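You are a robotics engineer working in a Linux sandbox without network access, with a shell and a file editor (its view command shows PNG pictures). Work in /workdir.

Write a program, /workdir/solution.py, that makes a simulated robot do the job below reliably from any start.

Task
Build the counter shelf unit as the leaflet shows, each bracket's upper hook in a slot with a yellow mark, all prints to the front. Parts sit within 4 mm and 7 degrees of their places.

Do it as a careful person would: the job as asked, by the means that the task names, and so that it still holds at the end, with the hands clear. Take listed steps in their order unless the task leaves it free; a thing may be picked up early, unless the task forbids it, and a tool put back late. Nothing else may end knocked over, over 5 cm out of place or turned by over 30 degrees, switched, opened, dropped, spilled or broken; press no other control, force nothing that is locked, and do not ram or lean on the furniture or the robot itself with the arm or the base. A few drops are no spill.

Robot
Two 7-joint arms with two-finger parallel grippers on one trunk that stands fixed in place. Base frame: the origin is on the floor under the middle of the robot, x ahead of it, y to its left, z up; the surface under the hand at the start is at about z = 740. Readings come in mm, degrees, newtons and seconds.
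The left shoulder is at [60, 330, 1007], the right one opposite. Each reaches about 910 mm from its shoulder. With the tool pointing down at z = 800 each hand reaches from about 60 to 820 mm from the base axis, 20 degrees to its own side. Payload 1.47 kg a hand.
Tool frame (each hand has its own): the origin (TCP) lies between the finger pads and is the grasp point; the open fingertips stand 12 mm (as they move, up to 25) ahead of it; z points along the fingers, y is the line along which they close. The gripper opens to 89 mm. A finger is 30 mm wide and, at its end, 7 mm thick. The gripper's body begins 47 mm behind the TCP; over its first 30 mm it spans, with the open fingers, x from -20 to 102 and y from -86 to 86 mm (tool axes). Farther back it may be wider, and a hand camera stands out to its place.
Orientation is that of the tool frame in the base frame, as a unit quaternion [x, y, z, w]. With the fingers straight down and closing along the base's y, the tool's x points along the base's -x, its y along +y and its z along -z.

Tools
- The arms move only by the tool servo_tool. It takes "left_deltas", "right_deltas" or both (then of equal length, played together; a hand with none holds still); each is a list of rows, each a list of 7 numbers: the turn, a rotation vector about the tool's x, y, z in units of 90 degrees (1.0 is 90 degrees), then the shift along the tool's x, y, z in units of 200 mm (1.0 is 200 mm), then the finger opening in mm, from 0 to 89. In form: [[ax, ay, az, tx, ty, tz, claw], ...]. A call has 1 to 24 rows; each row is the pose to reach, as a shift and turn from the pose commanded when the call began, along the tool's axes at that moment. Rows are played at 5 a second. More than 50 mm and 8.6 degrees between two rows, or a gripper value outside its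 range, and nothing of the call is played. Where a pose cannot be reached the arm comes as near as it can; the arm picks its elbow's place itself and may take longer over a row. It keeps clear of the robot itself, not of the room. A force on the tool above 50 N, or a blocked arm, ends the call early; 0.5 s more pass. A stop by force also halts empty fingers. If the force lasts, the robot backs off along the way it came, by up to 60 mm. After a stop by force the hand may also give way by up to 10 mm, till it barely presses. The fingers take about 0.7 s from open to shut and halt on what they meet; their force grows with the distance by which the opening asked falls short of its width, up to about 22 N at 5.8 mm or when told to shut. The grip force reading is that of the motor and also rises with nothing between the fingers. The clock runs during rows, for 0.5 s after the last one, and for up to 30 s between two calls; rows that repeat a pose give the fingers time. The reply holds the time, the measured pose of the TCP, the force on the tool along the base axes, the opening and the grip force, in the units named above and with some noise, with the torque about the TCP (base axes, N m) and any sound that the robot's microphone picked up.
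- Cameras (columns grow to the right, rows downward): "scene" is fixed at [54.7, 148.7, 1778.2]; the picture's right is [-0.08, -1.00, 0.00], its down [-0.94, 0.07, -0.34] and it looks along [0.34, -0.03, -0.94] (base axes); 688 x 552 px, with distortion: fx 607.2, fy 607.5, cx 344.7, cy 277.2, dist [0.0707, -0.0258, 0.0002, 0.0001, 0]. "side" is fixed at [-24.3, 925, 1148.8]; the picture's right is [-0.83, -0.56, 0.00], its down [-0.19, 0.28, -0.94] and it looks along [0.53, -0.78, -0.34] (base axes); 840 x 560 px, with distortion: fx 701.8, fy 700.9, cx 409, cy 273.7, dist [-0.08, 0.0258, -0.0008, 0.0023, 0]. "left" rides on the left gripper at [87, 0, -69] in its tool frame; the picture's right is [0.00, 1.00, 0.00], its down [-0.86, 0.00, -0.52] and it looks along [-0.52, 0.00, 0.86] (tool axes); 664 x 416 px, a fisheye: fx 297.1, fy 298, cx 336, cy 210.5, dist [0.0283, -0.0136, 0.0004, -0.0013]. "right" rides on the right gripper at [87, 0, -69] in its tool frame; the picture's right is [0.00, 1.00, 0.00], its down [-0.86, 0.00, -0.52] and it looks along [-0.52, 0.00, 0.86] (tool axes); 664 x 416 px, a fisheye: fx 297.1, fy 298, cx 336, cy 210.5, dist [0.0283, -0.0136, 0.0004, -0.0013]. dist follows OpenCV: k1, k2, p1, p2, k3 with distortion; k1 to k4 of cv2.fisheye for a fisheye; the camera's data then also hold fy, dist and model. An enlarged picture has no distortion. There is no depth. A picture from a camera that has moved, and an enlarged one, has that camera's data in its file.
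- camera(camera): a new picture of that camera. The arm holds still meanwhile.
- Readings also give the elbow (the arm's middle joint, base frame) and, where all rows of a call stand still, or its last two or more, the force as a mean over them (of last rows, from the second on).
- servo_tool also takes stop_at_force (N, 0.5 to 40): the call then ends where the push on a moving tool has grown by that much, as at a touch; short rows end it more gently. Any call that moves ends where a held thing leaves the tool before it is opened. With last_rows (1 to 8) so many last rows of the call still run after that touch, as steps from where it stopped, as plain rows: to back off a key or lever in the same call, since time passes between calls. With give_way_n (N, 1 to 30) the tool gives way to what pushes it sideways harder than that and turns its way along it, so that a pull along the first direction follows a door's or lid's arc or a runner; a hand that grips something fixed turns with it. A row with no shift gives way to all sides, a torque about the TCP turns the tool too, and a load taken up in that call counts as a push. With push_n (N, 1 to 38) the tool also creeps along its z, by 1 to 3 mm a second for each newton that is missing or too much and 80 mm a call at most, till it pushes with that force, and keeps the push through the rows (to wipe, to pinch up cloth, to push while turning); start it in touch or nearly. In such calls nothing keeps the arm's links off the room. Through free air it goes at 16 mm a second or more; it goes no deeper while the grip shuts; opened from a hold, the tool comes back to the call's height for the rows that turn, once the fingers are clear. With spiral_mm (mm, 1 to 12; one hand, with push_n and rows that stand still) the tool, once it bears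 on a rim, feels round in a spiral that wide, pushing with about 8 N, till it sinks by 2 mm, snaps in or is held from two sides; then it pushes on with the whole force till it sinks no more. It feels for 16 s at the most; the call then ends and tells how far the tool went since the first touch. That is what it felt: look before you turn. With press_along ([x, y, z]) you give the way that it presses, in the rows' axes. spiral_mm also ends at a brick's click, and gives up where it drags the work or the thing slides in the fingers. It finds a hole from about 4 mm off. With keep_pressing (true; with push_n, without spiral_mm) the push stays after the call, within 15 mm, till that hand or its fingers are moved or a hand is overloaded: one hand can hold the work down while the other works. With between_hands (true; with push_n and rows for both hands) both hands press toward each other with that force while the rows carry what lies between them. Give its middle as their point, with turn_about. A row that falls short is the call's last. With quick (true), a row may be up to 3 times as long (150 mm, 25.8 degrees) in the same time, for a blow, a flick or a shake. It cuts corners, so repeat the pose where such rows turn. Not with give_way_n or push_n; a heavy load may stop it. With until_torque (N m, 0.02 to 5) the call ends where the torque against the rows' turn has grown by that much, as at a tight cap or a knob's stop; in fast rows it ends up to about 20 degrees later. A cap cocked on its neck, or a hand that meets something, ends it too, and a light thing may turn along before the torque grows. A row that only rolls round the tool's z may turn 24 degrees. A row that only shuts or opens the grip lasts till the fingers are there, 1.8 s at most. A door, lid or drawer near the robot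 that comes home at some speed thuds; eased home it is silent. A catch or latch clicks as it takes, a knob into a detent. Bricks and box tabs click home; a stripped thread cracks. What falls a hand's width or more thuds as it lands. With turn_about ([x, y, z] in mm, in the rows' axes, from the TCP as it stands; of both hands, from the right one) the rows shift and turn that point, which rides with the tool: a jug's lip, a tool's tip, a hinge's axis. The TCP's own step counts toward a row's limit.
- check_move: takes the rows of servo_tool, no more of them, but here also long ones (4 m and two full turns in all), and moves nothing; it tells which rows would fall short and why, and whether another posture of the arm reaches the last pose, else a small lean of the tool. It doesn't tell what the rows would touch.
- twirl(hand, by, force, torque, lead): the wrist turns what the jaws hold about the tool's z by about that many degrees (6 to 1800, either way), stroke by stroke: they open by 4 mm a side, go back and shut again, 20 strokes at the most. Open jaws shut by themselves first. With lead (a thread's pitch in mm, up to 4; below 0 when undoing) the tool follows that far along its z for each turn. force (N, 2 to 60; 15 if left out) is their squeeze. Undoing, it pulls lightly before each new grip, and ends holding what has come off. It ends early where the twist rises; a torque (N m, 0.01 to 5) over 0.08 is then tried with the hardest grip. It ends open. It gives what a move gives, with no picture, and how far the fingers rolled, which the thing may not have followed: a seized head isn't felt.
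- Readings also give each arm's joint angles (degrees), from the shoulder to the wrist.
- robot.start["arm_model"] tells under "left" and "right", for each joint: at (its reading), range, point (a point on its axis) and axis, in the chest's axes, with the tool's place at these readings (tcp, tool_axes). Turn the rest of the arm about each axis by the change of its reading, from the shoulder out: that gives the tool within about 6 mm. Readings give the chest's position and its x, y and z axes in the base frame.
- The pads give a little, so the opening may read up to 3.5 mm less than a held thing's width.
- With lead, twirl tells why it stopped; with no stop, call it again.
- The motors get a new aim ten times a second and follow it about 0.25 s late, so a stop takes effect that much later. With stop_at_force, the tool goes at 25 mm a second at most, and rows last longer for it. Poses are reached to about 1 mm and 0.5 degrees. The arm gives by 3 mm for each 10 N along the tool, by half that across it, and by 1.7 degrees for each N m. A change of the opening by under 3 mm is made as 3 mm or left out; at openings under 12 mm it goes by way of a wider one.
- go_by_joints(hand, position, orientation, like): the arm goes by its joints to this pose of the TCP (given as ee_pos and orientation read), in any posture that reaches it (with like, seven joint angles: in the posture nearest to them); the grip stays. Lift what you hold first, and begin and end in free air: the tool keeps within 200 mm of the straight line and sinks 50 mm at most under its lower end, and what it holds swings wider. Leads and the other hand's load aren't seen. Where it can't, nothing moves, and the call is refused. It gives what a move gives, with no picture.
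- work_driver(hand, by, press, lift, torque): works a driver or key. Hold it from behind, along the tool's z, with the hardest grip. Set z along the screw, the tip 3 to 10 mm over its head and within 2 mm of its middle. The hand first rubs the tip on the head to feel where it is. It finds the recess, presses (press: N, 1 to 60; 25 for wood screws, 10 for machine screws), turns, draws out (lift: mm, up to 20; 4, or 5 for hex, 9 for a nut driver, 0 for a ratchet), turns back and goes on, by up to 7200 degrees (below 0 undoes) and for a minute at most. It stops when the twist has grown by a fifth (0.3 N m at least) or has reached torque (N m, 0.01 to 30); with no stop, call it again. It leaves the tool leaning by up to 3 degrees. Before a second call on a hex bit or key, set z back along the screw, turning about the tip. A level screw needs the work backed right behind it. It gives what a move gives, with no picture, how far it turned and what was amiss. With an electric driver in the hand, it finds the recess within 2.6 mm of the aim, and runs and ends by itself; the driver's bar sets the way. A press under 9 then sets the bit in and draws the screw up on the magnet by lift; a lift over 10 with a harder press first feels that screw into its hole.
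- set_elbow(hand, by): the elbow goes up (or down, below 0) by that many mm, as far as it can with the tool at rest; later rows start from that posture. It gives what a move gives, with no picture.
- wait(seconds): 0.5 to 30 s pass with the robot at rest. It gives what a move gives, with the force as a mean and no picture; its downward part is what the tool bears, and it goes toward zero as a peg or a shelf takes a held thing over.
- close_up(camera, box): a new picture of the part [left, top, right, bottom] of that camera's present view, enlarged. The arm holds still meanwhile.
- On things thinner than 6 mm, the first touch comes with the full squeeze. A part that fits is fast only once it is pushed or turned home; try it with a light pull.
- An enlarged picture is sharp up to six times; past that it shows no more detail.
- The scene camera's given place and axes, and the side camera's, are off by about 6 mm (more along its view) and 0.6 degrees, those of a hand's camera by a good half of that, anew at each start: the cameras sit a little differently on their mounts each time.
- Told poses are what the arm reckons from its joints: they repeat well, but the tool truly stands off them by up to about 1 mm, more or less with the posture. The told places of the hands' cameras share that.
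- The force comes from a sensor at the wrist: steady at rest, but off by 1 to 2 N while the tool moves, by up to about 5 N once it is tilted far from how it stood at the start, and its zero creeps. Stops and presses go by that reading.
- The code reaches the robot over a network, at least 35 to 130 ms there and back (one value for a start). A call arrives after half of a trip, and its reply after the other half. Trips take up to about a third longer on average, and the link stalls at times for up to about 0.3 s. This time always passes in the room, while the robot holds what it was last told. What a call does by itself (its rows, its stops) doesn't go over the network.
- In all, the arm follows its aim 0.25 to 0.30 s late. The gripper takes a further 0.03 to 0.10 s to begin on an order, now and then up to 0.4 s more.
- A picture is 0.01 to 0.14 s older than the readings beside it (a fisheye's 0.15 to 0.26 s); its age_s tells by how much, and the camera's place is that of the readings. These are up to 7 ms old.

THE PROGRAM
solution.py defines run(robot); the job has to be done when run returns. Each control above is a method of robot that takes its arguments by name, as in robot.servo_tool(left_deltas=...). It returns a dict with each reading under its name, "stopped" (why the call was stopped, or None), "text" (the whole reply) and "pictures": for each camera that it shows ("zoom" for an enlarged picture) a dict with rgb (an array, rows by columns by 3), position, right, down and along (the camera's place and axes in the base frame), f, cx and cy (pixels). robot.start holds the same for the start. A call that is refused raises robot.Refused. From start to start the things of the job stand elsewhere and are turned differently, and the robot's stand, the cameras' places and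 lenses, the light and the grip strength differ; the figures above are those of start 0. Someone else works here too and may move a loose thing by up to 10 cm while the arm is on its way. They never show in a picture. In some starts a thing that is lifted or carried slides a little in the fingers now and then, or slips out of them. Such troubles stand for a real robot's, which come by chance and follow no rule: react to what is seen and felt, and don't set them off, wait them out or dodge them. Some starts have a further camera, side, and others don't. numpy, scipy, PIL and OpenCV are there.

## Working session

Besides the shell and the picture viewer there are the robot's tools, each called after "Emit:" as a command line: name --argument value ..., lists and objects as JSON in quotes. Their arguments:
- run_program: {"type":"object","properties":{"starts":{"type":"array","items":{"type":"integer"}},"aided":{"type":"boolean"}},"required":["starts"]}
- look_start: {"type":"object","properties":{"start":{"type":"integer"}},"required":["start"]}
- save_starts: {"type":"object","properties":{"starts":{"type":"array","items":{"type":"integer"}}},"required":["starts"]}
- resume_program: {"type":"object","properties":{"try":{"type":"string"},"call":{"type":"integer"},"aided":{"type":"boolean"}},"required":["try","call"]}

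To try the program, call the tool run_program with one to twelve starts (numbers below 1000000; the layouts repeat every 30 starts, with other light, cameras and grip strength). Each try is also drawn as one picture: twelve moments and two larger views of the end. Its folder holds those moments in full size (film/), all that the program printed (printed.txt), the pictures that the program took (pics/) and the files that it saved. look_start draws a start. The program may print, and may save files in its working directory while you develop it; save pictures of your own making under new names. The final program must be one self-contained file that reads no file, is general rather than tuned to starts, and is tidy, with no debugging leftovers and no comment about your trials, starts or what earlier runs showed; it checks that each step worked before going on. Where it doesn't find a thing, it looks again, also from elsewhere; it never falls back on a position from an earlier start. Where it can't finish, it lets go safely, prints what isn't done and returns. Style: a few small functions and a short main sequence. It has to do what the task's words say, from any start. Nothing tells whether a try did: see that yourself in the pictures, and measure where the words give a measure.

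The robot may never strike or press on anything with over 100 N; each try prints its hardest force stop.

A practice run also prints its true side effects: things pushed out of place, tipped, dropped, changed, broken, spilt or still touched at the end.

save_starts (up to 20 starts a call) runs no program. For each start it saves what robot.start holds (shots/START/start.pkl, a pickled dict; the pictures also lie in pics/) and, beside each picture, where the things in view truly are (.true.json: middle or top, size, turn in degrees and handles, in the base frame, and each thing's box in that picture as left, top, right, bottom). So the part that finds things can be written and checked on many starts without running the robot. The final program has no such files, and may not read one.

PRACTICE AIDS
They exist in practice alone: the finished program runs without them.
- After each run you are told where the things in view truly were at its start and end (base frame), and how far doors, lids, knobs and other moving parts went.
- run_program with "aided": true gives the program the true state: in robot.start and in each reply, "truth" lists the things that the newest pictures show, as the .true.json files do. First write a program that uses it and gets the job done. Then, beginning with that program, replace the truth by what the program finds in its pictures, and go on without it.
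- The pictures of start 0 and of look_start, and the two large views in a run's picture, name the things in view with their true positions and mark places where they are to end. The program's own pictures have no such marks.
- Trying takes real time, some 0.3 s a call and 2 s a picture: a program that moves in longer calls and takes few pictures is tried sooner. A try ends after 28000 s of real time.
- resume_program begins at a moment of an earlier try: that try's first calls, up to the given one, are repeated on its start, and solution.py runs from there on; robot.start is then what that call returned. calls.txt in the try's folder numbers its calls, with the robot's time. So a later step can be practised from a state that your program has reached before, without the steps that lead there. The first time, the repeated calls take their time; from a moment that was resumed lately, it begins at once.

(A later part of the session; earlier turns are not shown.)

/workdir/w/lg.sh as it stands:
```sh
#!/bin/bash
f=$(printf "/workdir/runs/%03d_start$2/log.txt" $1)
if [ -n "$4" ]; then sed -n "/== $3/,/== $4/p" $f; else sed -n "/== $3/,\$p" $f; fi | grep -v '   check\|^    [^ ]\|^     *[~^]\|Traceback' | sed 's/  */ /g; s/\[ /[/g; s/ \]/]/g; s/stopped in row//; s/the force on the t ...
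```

```bash
cd /workdir && cat src/h_grasp.py
```

```text
# ---------------------------------------------------------------- grasps and seats

class Grasp:
    """Fingers that straddle a part from a point on its border, their lowest corner that deep.

    They may come at it rolled about their width; the part then swings into line as they shut."""

    def __init__(self, border, depth, side, lean, width, play, cost=0.0, roll=0):
        tip = border @ tool_pose((0, 0, 15 * abs(np.sin(np.radians(lean))) - depth), side, lean)
        self.pose, self.depth, self.width = tip @ pose(z=-fingertip(width)), depth, width
        self.aim = tip @ pose(z=-depth / 2, rx=roll) @ pose(z=depth / 2 - fingertip(width))
        self.wedge = depth * abs(np.sin(np.radians(roll)))
        self.claw, self.cost = min(round(width + play + self.wedge), 89), cost + abs(lean) / 25 + abs(roll) / 15


@functools.cache
def grasps_from_above(kind):
    """The grasps with which a part is best set into its place."""
    top = SHAPES[kind].bounds[1, 2]
    if kind == "upright":
        return [Grasp(pose(z=top), 48, side, lean, 34 if side % 180 else 20, 26, 0.5 * bool(side % 180))
                for side in (0, 90, 180, 270) for lean in range(-30, 61, 10)]
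    if kind == "shelf":
        return [Grasp(pose(0, y, 30), 14, side, lean, 80, 9, -y / 20)
                for y in (0, -8, -15) for side in (90, 270) for lean in range(-20, 21, 5)]
    depths, middle, shifts, steepest = {
        "fence": ([13], 0, (0, 20, 45), 20), "divider": ([19], 0, (0, 10), 40), "bracket": ([20], -48, (0, 12), 40),
        "panel": ([38, 29, 20, 14], 0, (0, 20, 40, 55, 66), 45), "header": ([38], 0, (0, 20, 40, 60), 40)}[kind]
    return sound(kind, [Grasp(pose(middle + x, 0, top), depth, side, lean, 4 if kind == "header" else 3, 13 if depths[0] < 25 else 20,
                              abs(x) / 25 + (depths[0] - depth) / 6)
                        for depth in depths for x in {*shifts, *np.negative(shifts)} for side in (0, 180)
                        for lean in range(-steepest, steepest + 1, 5)])


@functools.cache
def grasps_anyhow(kind):
    """Further grasps for a part that lies down: across its width, and round any stretch of its border."""
    if kind == "shelf":
        return []
    if kind == "upright":
        return [Grasp(pose(z=z, rz=turn) @ pose(y=-10, rx=90), 19, side, lean, 20 if turn % 180 else 34, 20, abs(z - 116) / 60, roll)
                for z in (70, 116, 160) for turn in range(0, 360, 90) for side in (90, 270)
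                for lean in (-30, 0, 30) for roll in (-25, 0, 25)]
    (x0, y0, z0), (x1, y1, z1) = SHAPES[kind].boxes[0] if kind == "header" else SHAPES[kind].bounds
    middle, half, thick = pose((x0 + x1) / 2, 0, (z0 + z1) / 2), np.array([x1 - x0, z1 - z0]) / 2, y1 - y0
    grasps = []
    for edge in range(4):
        length, reach = half if edge % 2 == 0 else half[::-1]
        axes = middle @ pose(ry=90 * edge)
        outline = apply(inv(axes), SHAPES[kind].edges[:, 0])
        for x in np.linspace(12 - length, length - 12, int(length / 8) + 1) if reach < 36 else ():
            across = outline[np.abs(outline[:, 0] - x) < 15, 2]
            centre, width = axes @ pose(x, 0, (across.min() + across.max()) / 2), round(np.ptp(across), 1)
            grasps += [Grasp(centre @ pose(rz=over) @ pose(y=y0, rx=90), thick, 0, 0, width, 12, abs(x) / 60 + abs(2 * reach - width) / 8)
                       for over in (0, 180)]
        for x, depth, side, lean, roll in itertools.product(np.linspace(-length, length, int(length / 15) + 2), (14, 26), (0, 180),
                                                           (-45, -20, 0, 20, 45), (-45, -25, 0, 25, 45)):
            grasps.append(Grasp(axes @ pose(x, 0, reach), depth, side, lean, thick, 14, abs(x) / 90 + (26 - depth) / 12, roll))
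    return sound(kind, grasps)


def sound(kind, grasps):
    """Those grasps in which the pads get a good hold and the rest of the hand stays clear of the part."""
    body = skin(SHAPES[kind].boxes, 5)
    return [grasp for grasp in grasps if purchase(kind, inv(grasp.pose)) > 200
            and gaps(apply(inv(grasp.aim), body), np.vstack([BODY, finger_boxes(grasp.claw)])).min() > 3]


@functools.cache
def face_points(kind):
    return skin(SHAPES[kind].boxes, 3)


def purchase(kind, load):
    """About how many square mm of a part, given in the tool's frame, lie between the pads."""
    x, _, z = apply(load, face_points(kind)).T
    return 4 * np.sum((np.abs(x) < 15) & (np.abs(z - 7) < 18.5))


def symmetries(kind):
    """The ways round in which a part is just the same."""
    return flips(kind) if kind in ("panel", "divider") else [np.eye(4)]


class Seat:
    """A part's place: a pose over one carrier or between two.

    The way in lists x, y, z and cant from that pose: where the hand waits, the mouth, any corners, and the end.
    It ends a little below home, to be felt, or above it if the part is to slide down the rest by itself."""

    SPREADS = {"base": (1.5, 1.5, 0.8, 0.1, 0.1, 0.4), "upright": (1.2, 1.2, 0.8, 0.5, 0.5, 1.2), "shelf": (2, 2, 2, 1.5, 0.6, 0.7),
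               "panel": (1.5, 1.5, 3, 0.6, 0.6, 0.5), "header": (2, 2, 3, 1.5, 1, 0.6), "bracket": (1.5, 1.5, 3, 2, 2, 3),
               "fence": (2, 1.5, 3, 2, 1, 0.6), "divider": (2, 1.5, 3, 2, 2, 1.5)}

    def __init__(self, name, carriers, offset, way, height=0.0):
        self.name, self.kind, self.carriers, self.offset, self.height = name, name.split()[-1], carriers, offset, height
        self.way, self.part = np.array(way, float), None
        self.end = np.array([0, 0, max(way[-1][2], 0), 0])

    def pose(self):
        points = [apply(t.pose, (0, 0, self.height)) for t in self.carriers]
        along = points[1] - points[0] if len(points) > 1 else self.carriers[0].pose[:3, 0]
        return pose(*np.mean(points, 0), rz=heading(along)) @ self.offset

    def filled(self):
        return Thing(self.kind, self.pose())

    def holds(self, thing):
        return thing.kind == self.kind and distance(thing, self.filled()) < 12

    def seen(self, views, things):
        """The part in the seat as the views show it, with no match at all if it is not home."""
        found = fit(self.filled(), views, hiders(self.filled(), things), self.SPREADS[self.kind])
        note(self.filled(), found, views, "seated")  #D
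        found.match *= bool(np.all(np.abs(vector(inv(self.pose()) @ found.pose)) < (6, 4, 4, 6, 4, 4)))
        return found

    def tool(self, load, stop):
        """The tool's pose that brings a load, given in the tool's frame, to a stop on the way."""
        return self.pose() @ pose(*stop[:3], ry=stop[3]) @ inv(load)

    def reached(self, hand):
        """The shift from the seat at which the hand holds its load."""
        return apply(inv(self.pose()), hand.held()[0].pose[:3, 3])

    def nudge(self, hand, by, step, force):
        """Shift the load along the seat's axes; False if it meets something."""
        return hand.shift(self.pose()[:3, :3] @ by, step, stop_at_force=force)

    def focus(self, carrier):
        """The corners of the space in which the part meets a carrier."""
        if carrier.kind == "upright":
            return apply(carrier.pose, list(itertools.product((-25, 25), (-25, 25), (self.height - 50, self.height + 15))))
        return self.filled().corners(25)


# ---------------------------------------------------------------- choosing hands and grasps

def burden(hand, poses, claw, relief):
    """The cost of holding the hand at these poses: high if it only just can, infinite if it cannot."""
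    if (effort := strain(hand, poses).max()) > 1.08 or (tight := crowding(hand, poses, bare_hand(claw), relief).max()) == 4:
        return np.inf
    spin, broken = np.abs(hand.posture(poses)[4]).max(), crowding(hand, poses, bare_hand(claw, 45), relief).max()
    offsets = [vector(inv(bad) @ poses[0]) for bad in hand.shunned]
    shun = sum(5 * np.exp(-norm(off / [90, 90, 90, 20, 20, 20]) ** 2) + 5 * np.exp(-norm(off[:3] / 15) ** 2) for off in offsets)
    return 3 * effort ** 3 + (0, 0.2, 1.5, 9, 9)[broken] + max(0, spin - 150) / 30 + shun + 20 * (effort > 1 or tight == 3)


def taking_cost(hand, part, grasp, relief):
    tool = part.pose @ grasp.aim
    if tool[2, 2] > -0.1:
        return np.inf
    sag = (norm((part.middle() - tool[:3, 3])[:2]) / 45) ** 3 * (part.kind == "upright")
    ledge = 2 * max(0, -relief.headroom(apply(tool, bare_hand(grasp.claw, -1)))[1].min()) ** 1.5 if grasp.depth < 10 else 0
    way = [tool, tool @ pose(z=-30), tool @ pose(z=-70), pose(z=70) @ tool]
    return grasp.cost + sag + ledge + burden(hand, way, grasp.claw, relief)


def setting_cost(hand, seat, load, claw, relief):
    """The cost of setting a load, given in the tool's frame, and that load named the better way round for it."""
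    def cost(named):
        poses = [seat.tool(named, stop) for stop in (seat.end, *seat.way[:-1], (0, 0, 45, 0))]
        return burden(hand, poses, claw, relief) if poses[0][2, 2] < 0.1 else np.inf

    return min(((cost(load @ turn), load @ turn) for turn in symmetries(seat.kind)), key=lambda option: option[0])


def settings(bench, seat):
    """For each hand, the grasps from above with which it can set a part, cheapest first."""
    relief = bench.relief()
    costs = {hand: [(setting_cost(hand, seat, inv(grasp.pose), grasp.claw, relief)[0], grasp) for grasp in grasps_from_above(seat.kind)]
             for hand in bench.hands}
    return {hand: sorted((c for c in options if c[0] < np.inf), key=lambda c: c[0] + c[1].cost) for hand, options in costs.items()}


def takeovers(kind, load, claw, options):
    """Of grasps with their costs, those that leave room for a hand that holds the load; with the load named to suit."""
    giver = np.vstack([BODY, finger_boxes(claw)])
    for (cost, grasp), turn in itertools.product(options, symmetries(kind)):
        tool = load @ turn @ grasp.pose
        if tool[2, 2] < 0.53 and norm(tool[:3, 3]) > 30:
            passes = (pose(z=ahead) @ tool @ pose(z=-back) for ahead, back in ((0, 0), (0, 25), (0, 55), (25, 0), (55, 0)))
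            if all(gaps(apply(place, bare_hand(grasp.claw, -1)), giver).min() > 5 for place in passes):
                yield cost + grasp.cost, grasp, load @ turn


def meeting(giver, tool, claw, relief):
    """An easy pose for the giver, at which the other hand can come to a pose in the giver's frame; None if there is none."""
    poses = np.tile(np.eye(4), (4000, 1, 1))
    poses[:, :3, :3], poses[:, :3, 3] = Rotation.random(4000, RANDOM).as_matrix(), RANDOM.uniform((330, -90, 1000), (540, 90, 1200), (4000, 3))
    arms = (giver, poses), (giver.mate, poses @ tool), (giver.mate, poses @ tool @ pose(z=-130))
    costs = sum(strain(hand, path) + (np.abs(hand.posture(path)[4]) / 150) ** 4 + 0.5 * path[:, 2, 2] for hand, path in arms)
    heels = [(path @ pose(z=-247))[:, 1, 3] for _, path in arms]
    for k in np.argsort(costs + 9 * (giver.side * (heels[0] - heels[1]) < 200))[:60]:
        if all(strain(hand, path[k])[0] < 0.8 and not crowding(hand, path[k], points, relief)[0]
               for (hand, path), points in zip(arms, (giver.points(), *[np.vstack([bare_hand(claw), 2 * LIMB])] * 2))):
            return poses[k]
    return None


def onward_cost(hand, seat, grasp, relief, options):
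    """The cost of getting a part from a grasp into its seat: directly, or by way of the other hand."""
    load = inv(grasp.pose)
    twice = 8 if grasps_anyhow(seat.kind) else np.inf
    handed = next(takeovers(seat.kind, load, grasp.claw, options[hand.mate][:150]), (twice,))[0] + 4
    return min(handed, setting_cost(hand, seat, load, grasp.claw, relief)[0] + 2)


def choose(bench, seat):
    """The part, hand and grasp that get a seat filled most easily.  A part that has fallen goes first."""
    options, plans, whole = settings(bench, seat), [], bench.relief()
    if not any(options.values()):
        raise Trouble(f"the place of the {seat.name} is out of reach")
    for part in sorted((t for t in bench.loose if t.kind == seat.kind), key=at_rest):
        relief, extra = bench.relief(without=part), 30 * at_rest(part)
        plans += [(extra + cost + taking_cost(hand, part, grasp, relief), part, hand, grasp)
                  for hand in bench.hands for cost, grasp in options[hand]]
        if min((plan[0] for plan in plans), default=np.inf) > extra + 12:
            takes = [(taking_cost(hand, part, grasp, relief), hand, grasp)
                     for hand in bench.hands for grasp in grasps_from_above(seat.kind) + grasps_anyhow(seat.kind)]
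            plans += [(extra + cost + onward_cost(hand, seat, grasp, whole, options), part, hand, grasp)
                      for cost, hand, grasp in sorted(takes, key=lambda take: take[0])[:25] if cost < np.inf]
    cost, *plan = min(plans, key=lambda plan: plan[0], default=(np.inf,))
    if cost == np.inf:
        raise Lost(f"no {seat.kind} is within reach")
    print(" plan", plan[1].name, round(cost, 1), vector(plan[2].pose), plan[2].claw, plan[2].wedge)  #D
    return plan


def levelled(part):
    """The pose of a plate that lies down, once it is turned level about its middle."""
    normal, middle = part.pose[:3, 1] * np.sign(part.pose[2, 1]), part.middle()
    return pose(*middle, *unit(np.cross(normal, UP)) * np.degrees(np.arccos(min(normal[2], 1)))) @ pose(*-middle) @ part.pose


def slides(part, relief):
    """The level shifts that are open to a plate that lies down, shortest first, each with the pose in which it then lies flat."""
    normal, middle, points, flat = part.pose[:3, 1], part.middle(), face(part), levelled(part)
    shifts = np.array([[far * pose(rz=way)[:3, 0] for way in range(0, 360, 15)] for far in range(0, 220, 5)])
    tracks = points + (shifts - np.multiply.outer(shifts @ normal / normal[2], UP))[:, :, None]
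    hits = (relief.headroom(tracks.clip((0, -np.inf, TABLE)))[0] < -2.5).sum(-1)
    free = np.logical_and.accumulate(hits <= hits[0] + 1) & (middle[0] + shifts[..., 0] > relief.brink + 15)
    points, core = face(Thing(part.kind, flat)), middle + skin([box(8, 8, 0)])
    for shift in shifts[2::2][free[2::2]]:
        ground = middle[2] - relief.headroom(core + shift)[0].max()
        if middle[2] - relief.headroom(points + shift)[0].min() < ground + 2:
            yield shift, Thing(part.kind, pose(*shift[:2], ground + 1.5 - middle[2]) @ flat)


def overhang(part, x, relief):
    """How far a spot along a plate that lies down is beyond whatever bears the plate."""
    points = face(part)
    room, along = relief.headroom(points)[0], (points - part.middle()) @ part.pose[:3, 0]
    borne = along[room < max(room.min(), 1.5) + 3]
    return max(0, borne.min() + 8 - x, x + 8 - borne.max())


def choose_press(bench, part, outcome, shift, relief):
    """The cost, hand and tool pose with which shut fingertips draw a plate along most easily."""
    length, plans = np.ptp(part.shape.bounds[:, 0]), []
    for hand, x, side, lean in itertools.product(bench.hands, length * np.linspace(-0.35, 0.35, 7), range(0, 360, 90), (-25, 0, 25)):
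        cost = abs(x) / 30 + (overhang(part, x, relief) + overhang(outcome, x, relief)) / 4
        press = Grasp(pose(*part.middle() + x * part.pose[:3, 0] + 4 * UP), 0, heading(part.pose[:3, 0]) + side, lean, 0, 0, cost)
        poses = [pose(*share * shift + up * UP) @ press.pose for share, up in ((0, 0), (0, 60), (0.3, 0), (0.6, 0), (1, 0), (1, 60))]
        plans.append((press.cost + burden(hand, poses, 0, relief), hand, press.pose))
    return min(plans, key=lambda plan: plan[0])


def choose_slide(bench, part):
    """For a fallen plate that is hard to grip where it lies: hand, tool pose, shift and outcome of a slide that helps; or None."""
    def gripping(thing, grasps):
        hemmed_in = np.mean(relief.headroom(face(thing))[-1] < -26)
        return min(50 + 40 * hemmed_in, *(taking_cost(hand, thing, grasp, relief) for hand in bench.hands for grasp in grasps))

    if at_rest(part) or part.kind in ("upright", "shelf") or abs(part.pose[2, 1]) < 0.65:
        return None
    relief, grasps, plan = bench.relief(without=part), grasps_anyhow(part.kind), None
    flatwise = [g for g in grasps if abs(g.aim[1, 2]) > 0.7 and g.depth < 20 and np.abs(g.aim[:3, 0]).max() > 0.99]
    best = gripping(part, grasps + grasps_from_above(part.kind)) - 7
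    for shift, outcome in slides(part, relief):
        if norm(shift) / 30 < best and (cost := norm(shift) / 30 + gripping(outcome, flatwise)) < best:
            effort, *press = choose_press(bench, part, outcome, shift, relief)
            if cost + effort / 4 < best:
                best, plan = cost + effort / 4, (*press, shift, outcome.pose)
    print(" slide", round(best, 1), plan and (plan[0].name, vector(plan[1]), plan[2], vector(plan[3])))  #D
    return plan


def choose_takeover(bench, giver, seat):
    """A grasp for the other hand to set the part with or to give it back with, the load named to suit, and the meeting; or None."""
    options, relief = settings(bench, seat), bench.relief()

    def with_return():
        for grasp in sorted((g for g in grasps_anyhow(seat.kind) + grasps_from_above(seat.kind) if not g.wedge), key=lambda g: g.cost):
            for _, _, load in takeovers(seat.kind, giver.load.pose, giver.grasp.claw, [(0, grasp)]):
                if onward_cost(giver.mate, seat, grasp, relief, options) < 12:
                    yield 0, grasp, load

    for _, grasp, load in itertools.chain(takeovers(seat.kind, giver.load.pose, giver.grasp.claw, options[giver.mate]), with_return()):
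        place = meeting(giver, load @ grasp.pose, grasp.claw, relief)
        if place is not None:
            return grasp, load, place
    return None
```

```bash
cd /workdir && cat src/g_bench.py
```

```text
# ---------------------------------------------------------------- the bench

SURVEY = [(380, -300, 0), (610, -280, 0), (600, -30, 0), (380, -50, 0), (170, -170, 60),
          (380, 460, 0), (610, 430, 0), (610, 170, 0), (380, 200, 0), (170, 130, -60)]
NEAR_EDGE = np.array([(0, -400, 0), (0, 400, 0)])
GAZES = np.array([pose(rz=side) @ pose(rx=roll) @ tool_pose((0, 0, 0), 0, lean)
                  for side in range(0, 360, 20) for lean in range(-40, 71, 10) for roll in (-30, -15, 0, 15, 30)])


class Bench:
    """The hands, and what is known of the things before them."""

    def __init__(self, robot):
        self.hands = [Hand(robot, "left"), Hand(robot, "right")]
        self.hands[0].mate, self.hands[1].mate = self.hands[::-1]
        self.loose, self.built, self.fixed = [], [], []
        self.area, self.floor, self.outset = NEAR_EDGE, TABLE + POST_TOP, None

    def things(self):
        return self.loose + self.built + self.fixed

    def holder(self):
        return next((hand for hand in self.hands if hand.load), None)

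    def missing(self, counts):
        """How many things of each kind are not accounted for."""
        there = [t.kind for t in self.things() + [hand.load for hand in self.hands if hand.load]]
        return {kind: count - there.count(kind) for kind, count in counts.items() if count > there.count(kind)}

    def relief(self, hand=None, without=None):
        """What a hand has to keep clear of; that takes in the other hand while it holds something."""
        afloat = apply(hand.mate.pose, hand.mate.points()) if hand and hand.mate.load else None
        return Relief([t for t in self.things() if t is not without], self.area, self.floor, afloat)

    def travel(self, hand, goal):
        """Bring a hand through free air to a pose, or as near as it gets; by way of home if its posture hinders it."""
        fresh = goal is hand.home
        for _ in range(2):
            path = route(hand, goal, self.relief(hand))
            sure = len(path) < 4 or hand.can_follow(path)
            if not sure and not fresh:
                self.park(hand)
                path, fresh = route(hand, goal, self.relief(hand)), True
                sure = hand.can_follow(path)
            arrived = hand.play(path) if sure else hand.pick_way(path)
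            if hand.stopped:
                raise Trouble("the hand was stopped on its way")
            hand.raise_elbow()
            if arrived:
                break
            print("   short", hand.name, vector(inv(goal) @ hand.pose).round(), hand.joints)  #D

    def withdraw(self, hand, way, least=0):
        """Draw a hand back in a straight line until it is clear."""
        poses = [pose(*way * (least + more)) @ hand.pose for more in range(0, 200, 10)]
        merit = crowding(hand, poses, hand.points(), self.relief(hand)).clip(1) + 5 * (strain(hand, poses) > 1)
        hand.move(poses[merit.argmin()], 5, stop_at_force=12)

    def park(self, hand):
        if norm(vector(inv(hand.home) @ hand.pose)) > 10:
            self.travel(hand, hand.home)
            self.unwind(hand)

    def unwind(self, hand):
        """Get an arm that has wound itself up back into its usual posture, by stages if need be."""
        for attempt in range(200):
            off = np.subtract(hand.POSTURE, hand.joints)
            if np.abs(off).max() < (10 if attempt else 75):
                break
            joints = hand.joints + off * (RANDOM.choice([0, 0.3, 0.6, 1], 7) if attempt % 3 else 1)
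            path = np.array([hand.reckon(stage) for stage in np.linspace(hand.joints, joints, 20)])
            aloft = gaps(path[2:, :3, 3], box((150, 650), 800, (1060, 1550))[None]).max() < 0
            if aloft and not crowding(hand, path[2:], hand.points(), self.relief(hand)).any():
                print("  unwind", hand.name, hand.joints, joints.round())  #D
                hand.swing(joints)

    def retreat(self):
        """Draw both hands back from whatever they are at and park them, an empty one first."""
        hands = sorted(self.hands, key=lambda hand: (bool(hand.load), -hand.pose[2, 3]))
        for hand in hands:
            self.withdraw(hand, -hand.pose[:3, 2] if hand.mate.load else UP)
        for hand in hands:
            self.park(hand)

    def go(self, hand, goal):
        """Travel, with the other hand out of the way."""
        self.park(hand.mate)
        self.travel(hand, goal)

    def overview(self, shift=0.0):
        """Pictures of the table from above, each taken by the free hand that gets there more easily."""
        views = []
        for x, y, side in SURVEY:
            goal = tool_pose((x - abs(shift) / 2, y + shift, 1160), side, 25)
            hand = min(self.hands, key=lambda h: (bool(h.load), -h.side * y))
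            if hand.side * y > 0 or strain(hand, goal)[0] < 0.9:
                hand.claw = 89.0
                self.go(hand, goal)
                views.append(hand.look())
        return views

    def gaze(self, hand, target, azimuth, slope, side=None, mate_path=None):
        """An easy pose whose camera sees a point from about the given direction, or None."""
        relief, points = self.relief(), hand.points()
        for steeper, far in sorted(itertools.product((0, 10, 20, 30), (280, 340, 410, 480)), key=lambda c: 8 * c[0] + c[1]):
            back = (pose(rz=azimuth) @ pose(ry=-min(slope + steeper, 88)))[:3, 0]
            sight = -back @ GAZES[:, :3, :3] @ CAMERA[:3, :3]
            framed = (np.abs(sight[:, 0]) < 0.45) & (sight[:, 1] > -0.4) & (sight[:, 1] < 0.03) & (sight[:, 2] > 0)
            poses, sight = GAZES[framed], sight[framed]
            poses[:, :3, 3] = target + far * back - poses[:, :3, :3] @ CAMERA[:3, 3]
            turn, effort = poses[:, :3, 0] @ (hand.pose if side is None else pose(rz=side))[:3, 0], strain(hand, poses)
            cost = 2 * effort + (3 if side is not None else 0.5) * (1 - turn) + poses[:, 2, 2] - 6 * sight[:, 2]
            good = (effort < 0.8) & (np.abs(hand.posture(poses)[4]) < 160)
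            good &= arm_gap(hand, poses, hand.mate.home if mate_path is None else mate_path) > 240
            best = poses[good][np.argsort(cost[good])[:25]]
            best = best[crowding(hand, best, points, relief) == 0] if len(best) else best
            if len(best):
                return best[0]
        return None

    def close_ups(self, thing):
        """Close-ups of a thing by the nearer free hand: from its two sides, and a third if it does not rest as usual."""
        hand = min(self.hands, key=lambda h: (bool(h.load), norm(thing.middle() - h.shoulder) - 60 * h.side))
        count, margin, share = (2, 0, 0.15) if at_rest(thing) else (3, 15, 0.5)
        goals = (self.gaze(hand, thing.middle(), heading(thing.pose[:3, 1]) + turn, slope)
                 for slope in (50, 72) for turn in (20, 200, -70, 110, -30, 150))
        distinct = {goal.tobytes(): goal for goal in goals if goal is not None}.values()
        others, views = hiders(thing, self.things()), []
        for goal in sorted(distinct, key=lambda goal: -min(hand.view(goal).sees(face(thing), others).mean(), share))[:count]:
            self.go(hand, goal)
            views.append(hand.look(thing.corners(margin)))
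        if not views:
            raise Lost(f"the {thing.kind} cannot be looked at")
        return views

    def peer(self, hand, thing, focus, asides=(45, 80)):
        """Close-ups of a thing near some points, from either side of where the hand is, without turning it."""
        start, relief, points = hand.pose, self.relief(hand), hand.points()
        along = unit(np.cross(UP - 0.3 * start[:3, 2], start[:3, 1]))
        axes = np.transpose([along, start[:3, 1], np.cross(start[:3, 1], along)])
        edges = apply(thing.pose, thing.shape.edges.mean(1))
        edges = edges[np.all((edges > focus.min(0) - 1) & (edges < focus.max(0) + 1), 1)][::3]

        def merit(tool):
            view = hand.view(tool)
            seen = view.sees(edges, [thing, *hiders(thing, self.things())]).mean()
            return seen / norm(view.camera()[:3, 3] - focus.mean(0)) / (1 + norm(tool[:3, 3] - start[:3, 3]) / 300)

        views = []
        for side in SIDES:
            shifts = itertools.product((-130, -65, 0, 65), np.multiply(asides, side), (0, 40, 90))
            poses = np.array([pose(*axes @ shift) @ start for shift in shifts])
            poses = poses[(strain(hand, poses) < 1) & (crowding(hand, poses, points, relief) <= 1)]
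            self.travel(hand, max(poses, key=merit, default=start))
            views.append(hand.look(focus))
        self.travel(hand, start)
        return views

    def post_watcher(self, hand, path):
        """Bring the other hand to where it sees, from the side of one finger, what a hand holds along a path."""
        watcher, loads = hand.mate, [Thing(hand.load.kind, tool @ hand.load.pose) for tool in path]
        target = np.mean([load.middle() for load in loads], 0)

        def merit(tool):
            view = watcher.view(tool)
            seen = [view.sees(apply(load.pose, load.shape.edges[::5, 0]), [load, *self.things()]).mean() for load in loads]
            ray = view.camera()[:3, 3] - target
            return np.mean(seen) * (0.3 + abs(unit(ray) @ hand.pose[:3, 1])) / np.sqrt(norm(ray))

        azimuths = heading(hand.pose[:3, 1]) + np.array([-65, -45, -22, 0, 22, 45, 65]) + RANDOM.uniform(-8, 8)
        poses = [self.gaze(watcher, target, azimuth, 30, mate_path=path) for azimuth in (*azimuths, *azimuths + 180)]
        poses = [tool for tool in poses if tool is not None]
        if poses:
            self.travel(watcher, max(poses, key=merit))


def find_base(views):
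    """The base, or None.  It is judged by each picture alone, since the cameras' seats may not be known yet."""
    def merit(base):
        return np.mean([fit(base, [view], [], leeway(base, 4, 2)).match for view in nearest_views(views, base, 5)])

    best = sorted(find_resting(views, "base", 1, []), key=lambda found: -found[0])[:5]
    score, base = max(((merit(base), base) for _, base in best), key=lambda found: found[0], default=(0, None))
    return base if score > FOUND else None


def follow_base(bench, views):
    """If the base has been moved, so has whatever is built on it."""
    base, posts = bench.built[0], bench.built[1:3]
    if bench.built[3:] and all(fit(post, nearest_views(views, post, 5), hiders(post, bench.built), leeway(post, 1, 1)).match > FOUND
                               for post in posts):
        return
    found = fit(base, nearest_views(views, base, 5), bench.built[1:], leeway(base, 4, 2))
    if found.match < FOUND and (guess := find_base(views)) and distance(guess, base) < 180:
        move = guess.pose @ inv(base.pose)
        riders = [Thing(t.kind, move @ t.pose) for t in bench.built[1:]]
        found = fit(guess, nearest_views(views, guess, 5), riders, leeway(guess, 2, 1))
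    if found.match > FOUND and distance(found, base) > 4:
        move = found.pose @ inv(base.pose)
        for thing in bench.built:
            thing.pose = move @ thing.pose


def count_parts(bench, views):
    """Keep the loose things that the views still show and look for the rest; once the work is on, in any position."""
    follow_base(bench, views)
    for thing in list(bench.loose):
        found = fit(thing, nearest_views(views, thing, 5), hiders(thing, bench.things()), leeway(thing, 2, 1))
        if not thing.match or found.match < 0.38 or distance(found, thing) > 6:
            bench.loose.remove(thing)
            print("   gone", thing.kind, found.match, distance(found, thing))  #D
    for kind, count in bench.missing({**RACKS, **PARTS}).items():
        found = find_resting(views, kind, count, bench.things())
        for cue in sorted({kind, ON_WHITE.get(kind, kind)}) if bench.outset and kind in PARTS else ():
            found += find_strays(views, kind, cue, count, bench.things(), bench.outset)
        bench.loose += best_apart(found, count, bench.loose + bench.built)
    bench.area = np.vstack([bench.area, *(t.corners() for t in bench.built + bench.loose if t.kind not in RACKS)])
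    bench.floor = TABLE + POST_TOP * ("upright" in bench.missing(PARTS))
    print([(t.kind[:3], round(t.match, 2), *t.middle().round().astype(int).tolist()) for t in bench.things()], bench.missing(PARTS))  #D


def look_round(bench, views):
    """Count the parts, with more pictures from other places as long as any are missing."""
    for shift in np.array([0, 70, -70]) + (RANDOM.uniform(-25, 25) if bench.outset else 0):
        if shift or not views:
            views += bench.overview(shift)
        count_parts(bench, views)
        if not bench.missing(PARTS):
            break


def seat_camera(bench, hand, views):
    """Learn how a camera sits on its hand by looking at the base from all round."""
    base = Thing("base", bench.built[0].pose)
    views = [view for view in views if view.hand is hand and view.sees(base.corners(), []).all()]
    away = heading(base.middle() - hand.shoulder)
    for spin, azimuth in ((-130, -150), (-45, -100), (45, 100), (130, 150)):
        goal = bench.gaze(hand, base.middle(), away + azimuth, 65, away + spin)
        if goal is not None:
            bench.go(hand, goal)
            views.append(hand.look(base.corners()))
    calibrate(hand, base, views, bench.loose)
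    bench.built[0].pose = base.pose


def take_stock(bench):
    """Find the base, the leaflet and every part: roughly at first, and anew once the cameras' seats are known."""
    for hand in bench.hands:
        hand.shift((0, 0, 1130 - hand.pose[2, 3]))
    views = []
    for shift in (0, 70, -70):
        views += bench.overview(shift)
        if base := find_base(views):
            break
    else:
        raise Trouble("the base is not to be seen")
    bench.built = [base]
    count_parts(bench, views)
    bench.fixed = [find_leaflet(views, base, bench.things())]
    for hand in bench.hands:
        seat_camera(bench, hand, views)
    bench.loose, bench.area = [], NEAR_EDGE
    look_round(bench, views)
    bench.fixed = [find_leaflet(views, base, bench.built + bench.loose)]
    for part in bench.loose:
        part.inspected = len(symmetries(part.kind)) > 1
    bench.outset = views[:len(SURVEY)], [Thing(t.kind, t.pose) for t in bench.things()]
```

```bash
cd /workdir && cat src/a_head.py src/b_shapes.py; w/lg.sh 40 240 "lower left bracket" "lower shelf" | cut -c1-220 | head -120
```

```text
"""Build the counter shelf unit of the leaflet.

Every part is found with the hand cameras by fitting its edges, taken, carried along a
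checked path, felt into its place and looked at again.  Lengths are in mm, angles in degrees.
Poses are 4 x 4 matrices; a part's own x runs along it, y to its back and z up.
"""
import collections
import contextlib
import functools
import itertools
import re

import cv2
import numpy as np
from numpy.linalg import inv, norm
from scipy.optimize import least_squares
from scipy.spatial import KDTree
from scipy.spatial.transform import Rotation

TABLE = 740.0
UP = np.array([0.0, 0.0, 1.0])
FOUND = 0.42            # the share of its edges that a thing must show
RANDOM = np.random.default_rng(0)


class Trouble(Exception):
    """A step did not work."""


class Lost(Trouble):
    """A thing is not where it was thought to be."""


class Refusal(Trouble):
    """The robot would not make a move."""


# ---------------------------------------------------------------- poses

def pose(x=0.0, y=0.0, z=0.0, rx=0.0, ry=0.0, rz=0.0):
    """A shift and a rotation vector as a matrix."""
    matrix = np.eye(4)
    matrix[:3, :3] = cv2.Rodrigues(np.radians([rx, ry, rz]))[0]
    matrix[:3, 3] = x, y, z
    return matrix


def vector(matrix):
    """The six numbers that pose() takes."""
    return np.r_[matrix[:3, 3], Rotation.from_matrix(matrix[:3, :3]).as_rotvec(degrees=True)]


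def frame(origin, axes):
    matrix = np.eye(4)
    matrix[:3, :3] = np.transpose(axes)
    matrix[:3, 3] = origin
    return matrix


def apply(matrix, points):
    return np.asarray(points, float) @ matrix[:3, :3].T + matrix[:3, 3]


def unit(v):
    return v / (norm(v, axis=-1, keepdims=True) + 1e-9)


def heading(v):
    return np.degrees(np.arctan2(v[1], v[0]))


def wrapped(angle):
    return (angle + 180) % 360 - 180


# ---------------------------------------------------------------- shapes

def box(x, y, z):
    """A box from its three ranges; a single number is a range about zero."""
    return np.transpose([(-r, r) if np.isscalar(r) else sorted(r) for r in (x, y, z)]).astype(float)


def gaps(points, boxes):
    """About how far each point lies outside the nearest of the boxes; below zero inside one."""
    return np.maximum(boxes[:, 0] - points[:, None], points[:, None] - boxes[:, 1]).max(-1).min(-1)


def loop(*corners):
    return [(a, b) for a, b in zip(corners, corners[1:] + corners[:1])]


def rim(x, y, z):
    """The edges of a level rectangle."""
    (x0, y0, _), (x1, y1, _) = box(x, y, 0)
    return loop((x0, y0, z), (x1, y0, z), (x1, y1, z), (x0, y1, z))


def wires(x, y, z):
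    """The twelve edges of a box."""
    low, high = rim(x, y, z[0]), rim(x, y, z[1])
    return low + high + [(a[0], b[0]) for a, b in zip(low, high)]


def about(middle, half):
    return middle - half, middle + half


def plate(outline, half):
    """The edges of an upright plate with an outline in x and z."""
    faces = [loop(*[(x, y, z) for x, z in outline]) for y in (-half, half)]
    return faces[0] + faces[1] + [(a[0], b[0]) for a, b in zip(*faces)]


class Shape:
    """Boxes that hide and obstruct, and edges, cut into short pieces, that show in pictures."""

    def __init__(self, blocks=(), boxes=(), edges=(), piece=3.0):
        self.boxes = np.array([box(*b) for b in (*blocks, *boxes)])
        pieces = []
        for a, b in [*edges, *(e for block in blocks for e in wires(*block))]:
            stops = np.linspace(a, b, max(1, round(norm(np.subtract(b, a)) / piece)) + 1)
            pieces += zip(stops[:-1], stops[1:])
        self.edges = np.array(pieces)
        self.bounds = np.array([self.boxes[:, 0].min(0), self.boxes[:, 1].max(0)])


class Thing:
    """A part of some kind at some pose; match tells how well the pictures bore that out."""

    def __init__(self, kind, place):
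        self.kind, self.shape, self.pose = kind, SHAPES[kind], place
        self.match, self.inspected, self.marks = 0.0, False, np.zeros(len(SLOTS))

    def middle(self):
        return apply(self.pose, self.shape.bounds.mean(0))

    def corners(self, margin=0.0):
        return apply(self.pose, list(itertools.product(*(self.shape.bounds + [[-margin], [margin]]).T)))


def fingertip(opening):
    return 25.5 - 13 * (opening / 89) ** 2


def finger_boxes(opening):
    """The fingers and the palm in the tool's frame."""
    tip, gap = fingertip(opening), opening / 2
    links = [(15.5, gap, 7.5, (tip - 40, tip)), (8, gap, 14, (tip - 40, tip - 9)), (15, gap, 19, (tip - 50, tip - 39)),
             (13, 0.6 * gap, 0.4 * gap + 32, (-47, tip - 48)), (7, gap, 59 - 0.38 * gap, (-75, tip - 57))]
    return np.array([box(27, 51, (-77, -46))]
                    + [box(x, (s * y, s * (y + thick)), z) for x, y, thick, z in links for s in SIDES])


BODY = np.array([box(34, 51, (-150, -77)), box((-59, -34), 18, (-119, -79)), box(42, 42, (-290, -150)),
                 box((73, 103), 22, (-80, -65)), box((73, 110), 22, (-99, -77)), box((34, 85), 12, (-125, -90))])
CAMERA = frame((87, 0, -69), [(0, 1, 0), (-0.8555, 0, -0.5178), (-0.5178, 0, 0.8555)])
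POST, POST_TOP, FLOOR = 105.0, 232.0, 8.0       # sockets from the middle, an upright's length, a socket's floor
SLOTS = 60.0 + 22.0 * np.arange(8)              # the slots' middles over an upright's foot
SIDES = (-1, 1)
BRACKET = [(-87.5, 0), (-7.5, 0), (-5.3, -2.2), (-5.3, -6), (0, -6), (0, -7), (7, -7), (9, -9), (9, -19.3),
           (3.5, -19.3), (3.5, -13.8), (0, -13.8), (0, -29), (7, -29), (9, -31), (9, -41.3), (3.5, -41.3),
           (3.5, -35.8), (0, -35.8), (0, -41.8), (-12, -41.8), (-87.5, -12)]


def channel(x, y, floor):
    """Boxes and edges of a funnel-mouthed channel with the given outer ranges."""
    (x0, y0, _), (x1, y1, _) = box(x, y, 0)
    mouth = floor + 15.6
    slot = rim((x0 + 3.4, x1 - 3.4), (y0 + 3.4, y1 - 3.4), mouth - 3)
    walls = [(x, (y0, y0 + 1)), (x, (y1 - 1, y1)), ((x0, x0 + 1), y), ((x1 - 1, x1), y)]
    return [(x, y, (floor, mouth - 3))] + [(*wall, (floor, mouth)) for wall in walls], rim(x, y, mouth) + slot


def base_shape():
    boxes, edges = channel(99.8, about(-104.9, 5.15), 19.2)
    blocks = [(90, 7.7, (3, 43))] + [(about(s * POST, 14.85), 14.85, (3, 43)) for s in SIDES]
    edges += rim(124.6, (-112.5, -17.4), 19) + [e for s in SIDES for e in rim(about(s * POST, 10.2), 10.2, 43)]
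    return Shape(blocks, boxes + [(124.6, (-112.5, -17.4), (0, 19)), (125, (-114, 16), (0, 3))], edges)


def upright_shape():
    lips = [((s * 10, s * 17), (t * 2.4, t * 5), (40, POST_TOP)) for s in SIDES for t in SIDES]
    slots = [e for z in SLOTS for e in loop(*[(x, -10, z + h) for x, h in ((-2.5, -8), (2.5, -8), (2.5, 8), (-2.5, 8))])]
    return Shape([(10, 10, (0, POST_TOP)), *lips], edges=rim(7.35, 7.35, POST_TOP) + slots, piece=4.0)


def shelf_shape():
    boxes, edges = [(111.4, 45.8, (0, 14.6))], []
    for x, y in [(99.8, (-45.8, -36))] + [(about(s * 35, 5.05), (-36, 41)) for s in SIDES]:
        boxes, edges = (a + b for a, b in zip((boxes, edges), channel(x, y, 14.5)))
    edges += [((s * 111.4, -45.8, 0), (s * 111.4, 45.8, 0)) for s in SIDES] + rim(111.4, 45.8, 14.6)
    return Shape([(99.9, (42.9, 45.9), (14.6, 33.8))], boxes, edges)


def header_shape():
    feet = [(about(s * POST, r), r, z) for s in SIDES for r, z in ((10, (12, 17)), (6.5, (0, 12)))]
    return Shape([(120, 2, (17, 72)), *feet])


def leaflet_shape():
    """An A3 sheet that leans back by 30 degrees, with the lines between its pictures."""
    def spot(x, up):
        return x, up * 0.5, up * 0.866

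    edges = [(spot(x, 17), spot(x, 273)) for x in (-200, -100, 0, 100, 200)]
    edges += [(spot(-200, up), spot(200, up)) for up in (17, 102, 188, 273)]
    edges += loop(spot(-210, 8), spot(210, 8), spot(210, 305), spot(-210, 305))
    return Shape((), [(210, (up * 0.5 + 1, 155), (0, up * 0.866)) for up in range(20, 310, 15)], edges, 12.0)


SHAPES = {
    "leaflet": leaflet_shape(), "plate rack": Shape([(150.3, 105, (0, 17.5))], piece=6.0),
    "small rack": Shape([(126, 57.7, (0, 22))], piece=6.0), "holder": Shape([(122.2, 25, (0, 18.3))], piece=6.0),
    "base": base_shape(), "upright": upright_shape(), "shelf": shelf_shape(), "header": header_shape(),
    "fence": Shape([(94.5, 1.5, (0, 30))]), "panel": Shape([(93.5, 1.5, (0, 97))]), "divider": Shape([(33, 1.5, (0, 40))], piece=2.0),
    "bracket": Shape(edges=plate(BRACKET, 1.5), piece=2.0, boxes=[
        ((x, -5.3), 1.5, (z, 0)) for x, z in ((-87.5, -12), (-68, -19.5), (-49, -27), (-30, -34.5))]
        + [((-12, 0), 1.5, (-41.8, -6)), ((0, 9), 1.5, (-19.3, -7)), ((0, 9), 1.5, (-41.3, -29))]),
}
== lower left bracket call 466 t 733.4 cpu 109
 plan right 31.0 [-54.6 -0. 8.5 0. 165. 0.] 16 0.0
 inspect bracket [(0.68, 0.0), (0.35, 0.0)]
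 fit bracket 0.68 [-0.03 -0.02 0.06 -0.11 -0.04 -0.03] v [78, 79]
 plan right 31.1 [-54.6 -0. 8.5 0. 165. 0.] 16 0.0
 fit bracket 0.73 [-0.26 -0.56 0.1 -0.12 -0.05 -0.11] v [80, 81]
 fit bracket 0.74 [-0.04 0.02 -0.05 0.01 -0.1 0.] v [82]
 gripped 2.9 [0.1 -0.1 -0.3] [0.09 0. 0.51 0. -0.24 -0.]
 fit upright 0.77 [0.69 -0.92 0.51 0.05 -0.21 -0.17] v [83, 84]
 fit ref upright 0.59 [-0.06 0.35 -0.02 -0.01 -0. -0.] v [85]
 fit held bracket 0.66 [0.47 -0. 1.02 -0. 0.02 0.] v [85]
 at [-11.59 0.07 7.01]
 fit ref upright 0.63 [-0.17 0.37 -0.02 -0.01 -0. -0.] v [86]
 fit held bracket 0.67 [0.19 -0. 1.29 -0. -0.1 0.] v [86]
 felt [1.2 0. 7.4 0.] at [0.23 0.03 7.01] [0.4 -0.8 -1.3]
 [527] stop:  5 (right hand): F
 felt [1.2 0. -4. 0.] at [0.32 -0.46 6.14] [0.5 -1. -0.1]
 [530] stop:  4 (right hand): F
 felt [1.2 0. -4. 0.] at [0.3 -1.18 7.05] [0.5 -1.4 -1.5]
 [533] stop:  6 (right hand): F
 felt [1.2 0. -4. 0.] at [0.31 0.15 5.94] [0.6 -0.4 -0.1]
 [536] stop:  5 (right hand): F
 felt [1.2 0. -4. 0.] at [0.63 -0.32 6.15] [1.2 -1.3 -0.8]
 [539] stop:  3 (right hand): F
 felt [1.2 0. -4. 0.] at [0.54 -1.55 7.73] [0.1 -1.2 -1.2]
 [542] stop:  7 (right hand): F
 felt [1.2 0. -4. 0.] at [0.11 0.18 6.14] [0.5 -0.3 -0.2]
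 [545] stop:  5 (right hand): F
 felt [1.2 0. -4. 0.] at [0.57 -1.43 6.25] [0.9 -2.6 0.]
 [548] stop:  12 (right hand): F
 felt [1.2 0. -4. 0.] at [-0.51 -1.44 0.19] [0.2 -0.1 0.2]
 fit ref upright 0.68 [-0.23 0.24 -0.05 -0.01 -0. -0.] v [87]
 fit held bracket 0.65 [0.54 -0. 0.82 -0. 0.1 0.] v [87]
 fit seated bracket 0.76 [-1.16 -1.3 -0.14 -0.32 -0.89 -0.18] v [88, 89]
== lower right bracket call 563 t 869.9 cpu 115
 plan left 33.1 [-64.43 -0. 7.7 0. 170. 0.] 16 0.0
 inspect bracket [(0.69, 0.0), (0.34, 0.0)]
 fit bracket 0.69 [-0. -0.01 -0. -0.06 0.01 -0.02] v [90, 91]
 plan left 33.3 [-64.43 -0. 7.7 0. 170. 0.] 16 0.0
 fit bracket 0.72 [-0.52 -1.21 0.02 -0.1 0.04 0.18] v [92, 93]
 fit bracket 0.73 [0.04 0.07 0.02 0.11 -0.06 -0.05] v [94]
 gripped 2.9 [-0.1 0. 0.] [-0.13 -0. -0.68 0. 0.29 -0.]
 fit upright 0.75 [0.2 0.29 -0.14 0.05 0.22 0.15] v [95, 96]
 fit ref upright 0.62 [-0. -0.39 -0.27 -0. -0. 0.] v [97]
 fit held bracket 0.65 [0.72 0. -3.03 0. 0.18 0.] v [97]
 at [-11.94 -0.11 8.02]
 fit ref upright 0.61 [0.14 -0.95 -0.15 -0.01 -0. -0.] v [98]
 fit held bracket 0.65 [-0.1 0. -0.82 0. 0.1 -0.] v [98]
 [622] stop:  8 (left hand): F
 felt [1.2 0. 7.4 0.] at [-6.28 0.18 6.45] [-0.3 -0.1 -0.8]
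 felt [1.2 0. 7.4 0.] at [0.4 -0.7 6.41] [0. -1. -0.6]
 [626] stop:  5 (left hand): F
 felt [1.2 0. -4. 0.] at [0.38 -0.14 3.92] [0. -1.4 -1.]
 [629] stop:  7 (left hand): F
 felt [1.2 0. -4. 0.] at [0.47 -1.07 3.4] [-0.1 -1.4 0.3]
 fit ref upright 0.49 [-0.07 0.36 -0.06 -0. -0. 0.] v [99]
 fit held bracket 0.59 [-1.28 0. -0.72 0. 0.3 -0.] v [99]
 fit seated bracket 0.37 [-0.32 1.46 1.89 -1.52 -1.24 7.61] v [100, 101]
lower right bracket: the lower right bracket is not in its place
 gone bracket 0.4496660593423332 7.669260869557412
 stray bracket bracket 0.29 0.57 [649. 167. 822.] [651. 165. 836.]
 stray bracket bracket 0.27 0.51 [648. 163. 835.] [650. 170. 840.]
 stray bracket bracket 0.27 0.58 [652. 162. 845.] [650. 167. 837.]
 stray bracket bracket 0.27 0.42 [652. 170. 837.] [651. 161. 824.]
 stray bracket bracket 0.27 0.57 [654. 168. 818.] [650. 169. 837.]
 stray bracket bracket 0.27 0.50 [650. 175. 864.] [647. 186. 861.]
 stray bracket bracket 0.26 0.55 [648. 167. 825.] [649. 176. 827.]
 stray bracket bracket 0.26 0.43 [650. 179. 842.] [647. 186. 847.]
[('pla', 0.6, 416, -145, 748), ('sma', 0.51, 308, 122, 751), ('hol', 0.59, 547, 391, 749), ('she', 0.48, 461, 407, 756), ('she', 0.47, 289, 382, 756), ('fen', 0.62, 281, -147, 759), ('fen', 0.54, 365,
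 fit seated bracket 0.25 [-1.01 0.72 -1.42 0.71 -0.93 1.22] v [112, 113, 114]
 inspect bracket [(0.57, 0.0), (0.38, 0.0), (0.58, 0.0), (0.31, 0.0)]
 inspect bracket [(0.62, 0.0), (0.32, 0.0), (0.57, 0.0), (0.36, 0.0)]
 fit bracket 0.62 [0.02 -0. -0.01 0. 0.01 -0.] v [115, 116, 117]
lower right bracket: the place of the lower right bracket is out of reach
 short left [4. 1. 3. -0. -0. 0.] [8.8, -5.2, -47.4, 86.7, -3.9, 91.6, 0.1]
lower right bracket: the place of the lower right bracket is out of reach
lower right bracket: the place of the lower right bracket is out of reach
lower right bracket: the place of the lower right bracket is out of reach
lower right bracket: the place of the lower right bracket is out of reach
lower right bracket: the place of the lower right bracket is out of reach
lower right bracket: the place of the lower right bracket is out of reach
lower right bracket: the place of the lower right bracket is out of reach
lower right bracket: the place of the lower right bracket is out of reach
lower right bracket: the place of the lower right bracket is out of reach
lower right bracket: the place of the lower right bracket is out of reach
Not done, as the lower right bracket could not be set. Still to be set: 2 x shelf, 2 x fence, 4 x divider, 3 x bracket, 1 x header.
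calls 741 sim 1126.1 real 1285 cpu 164
```

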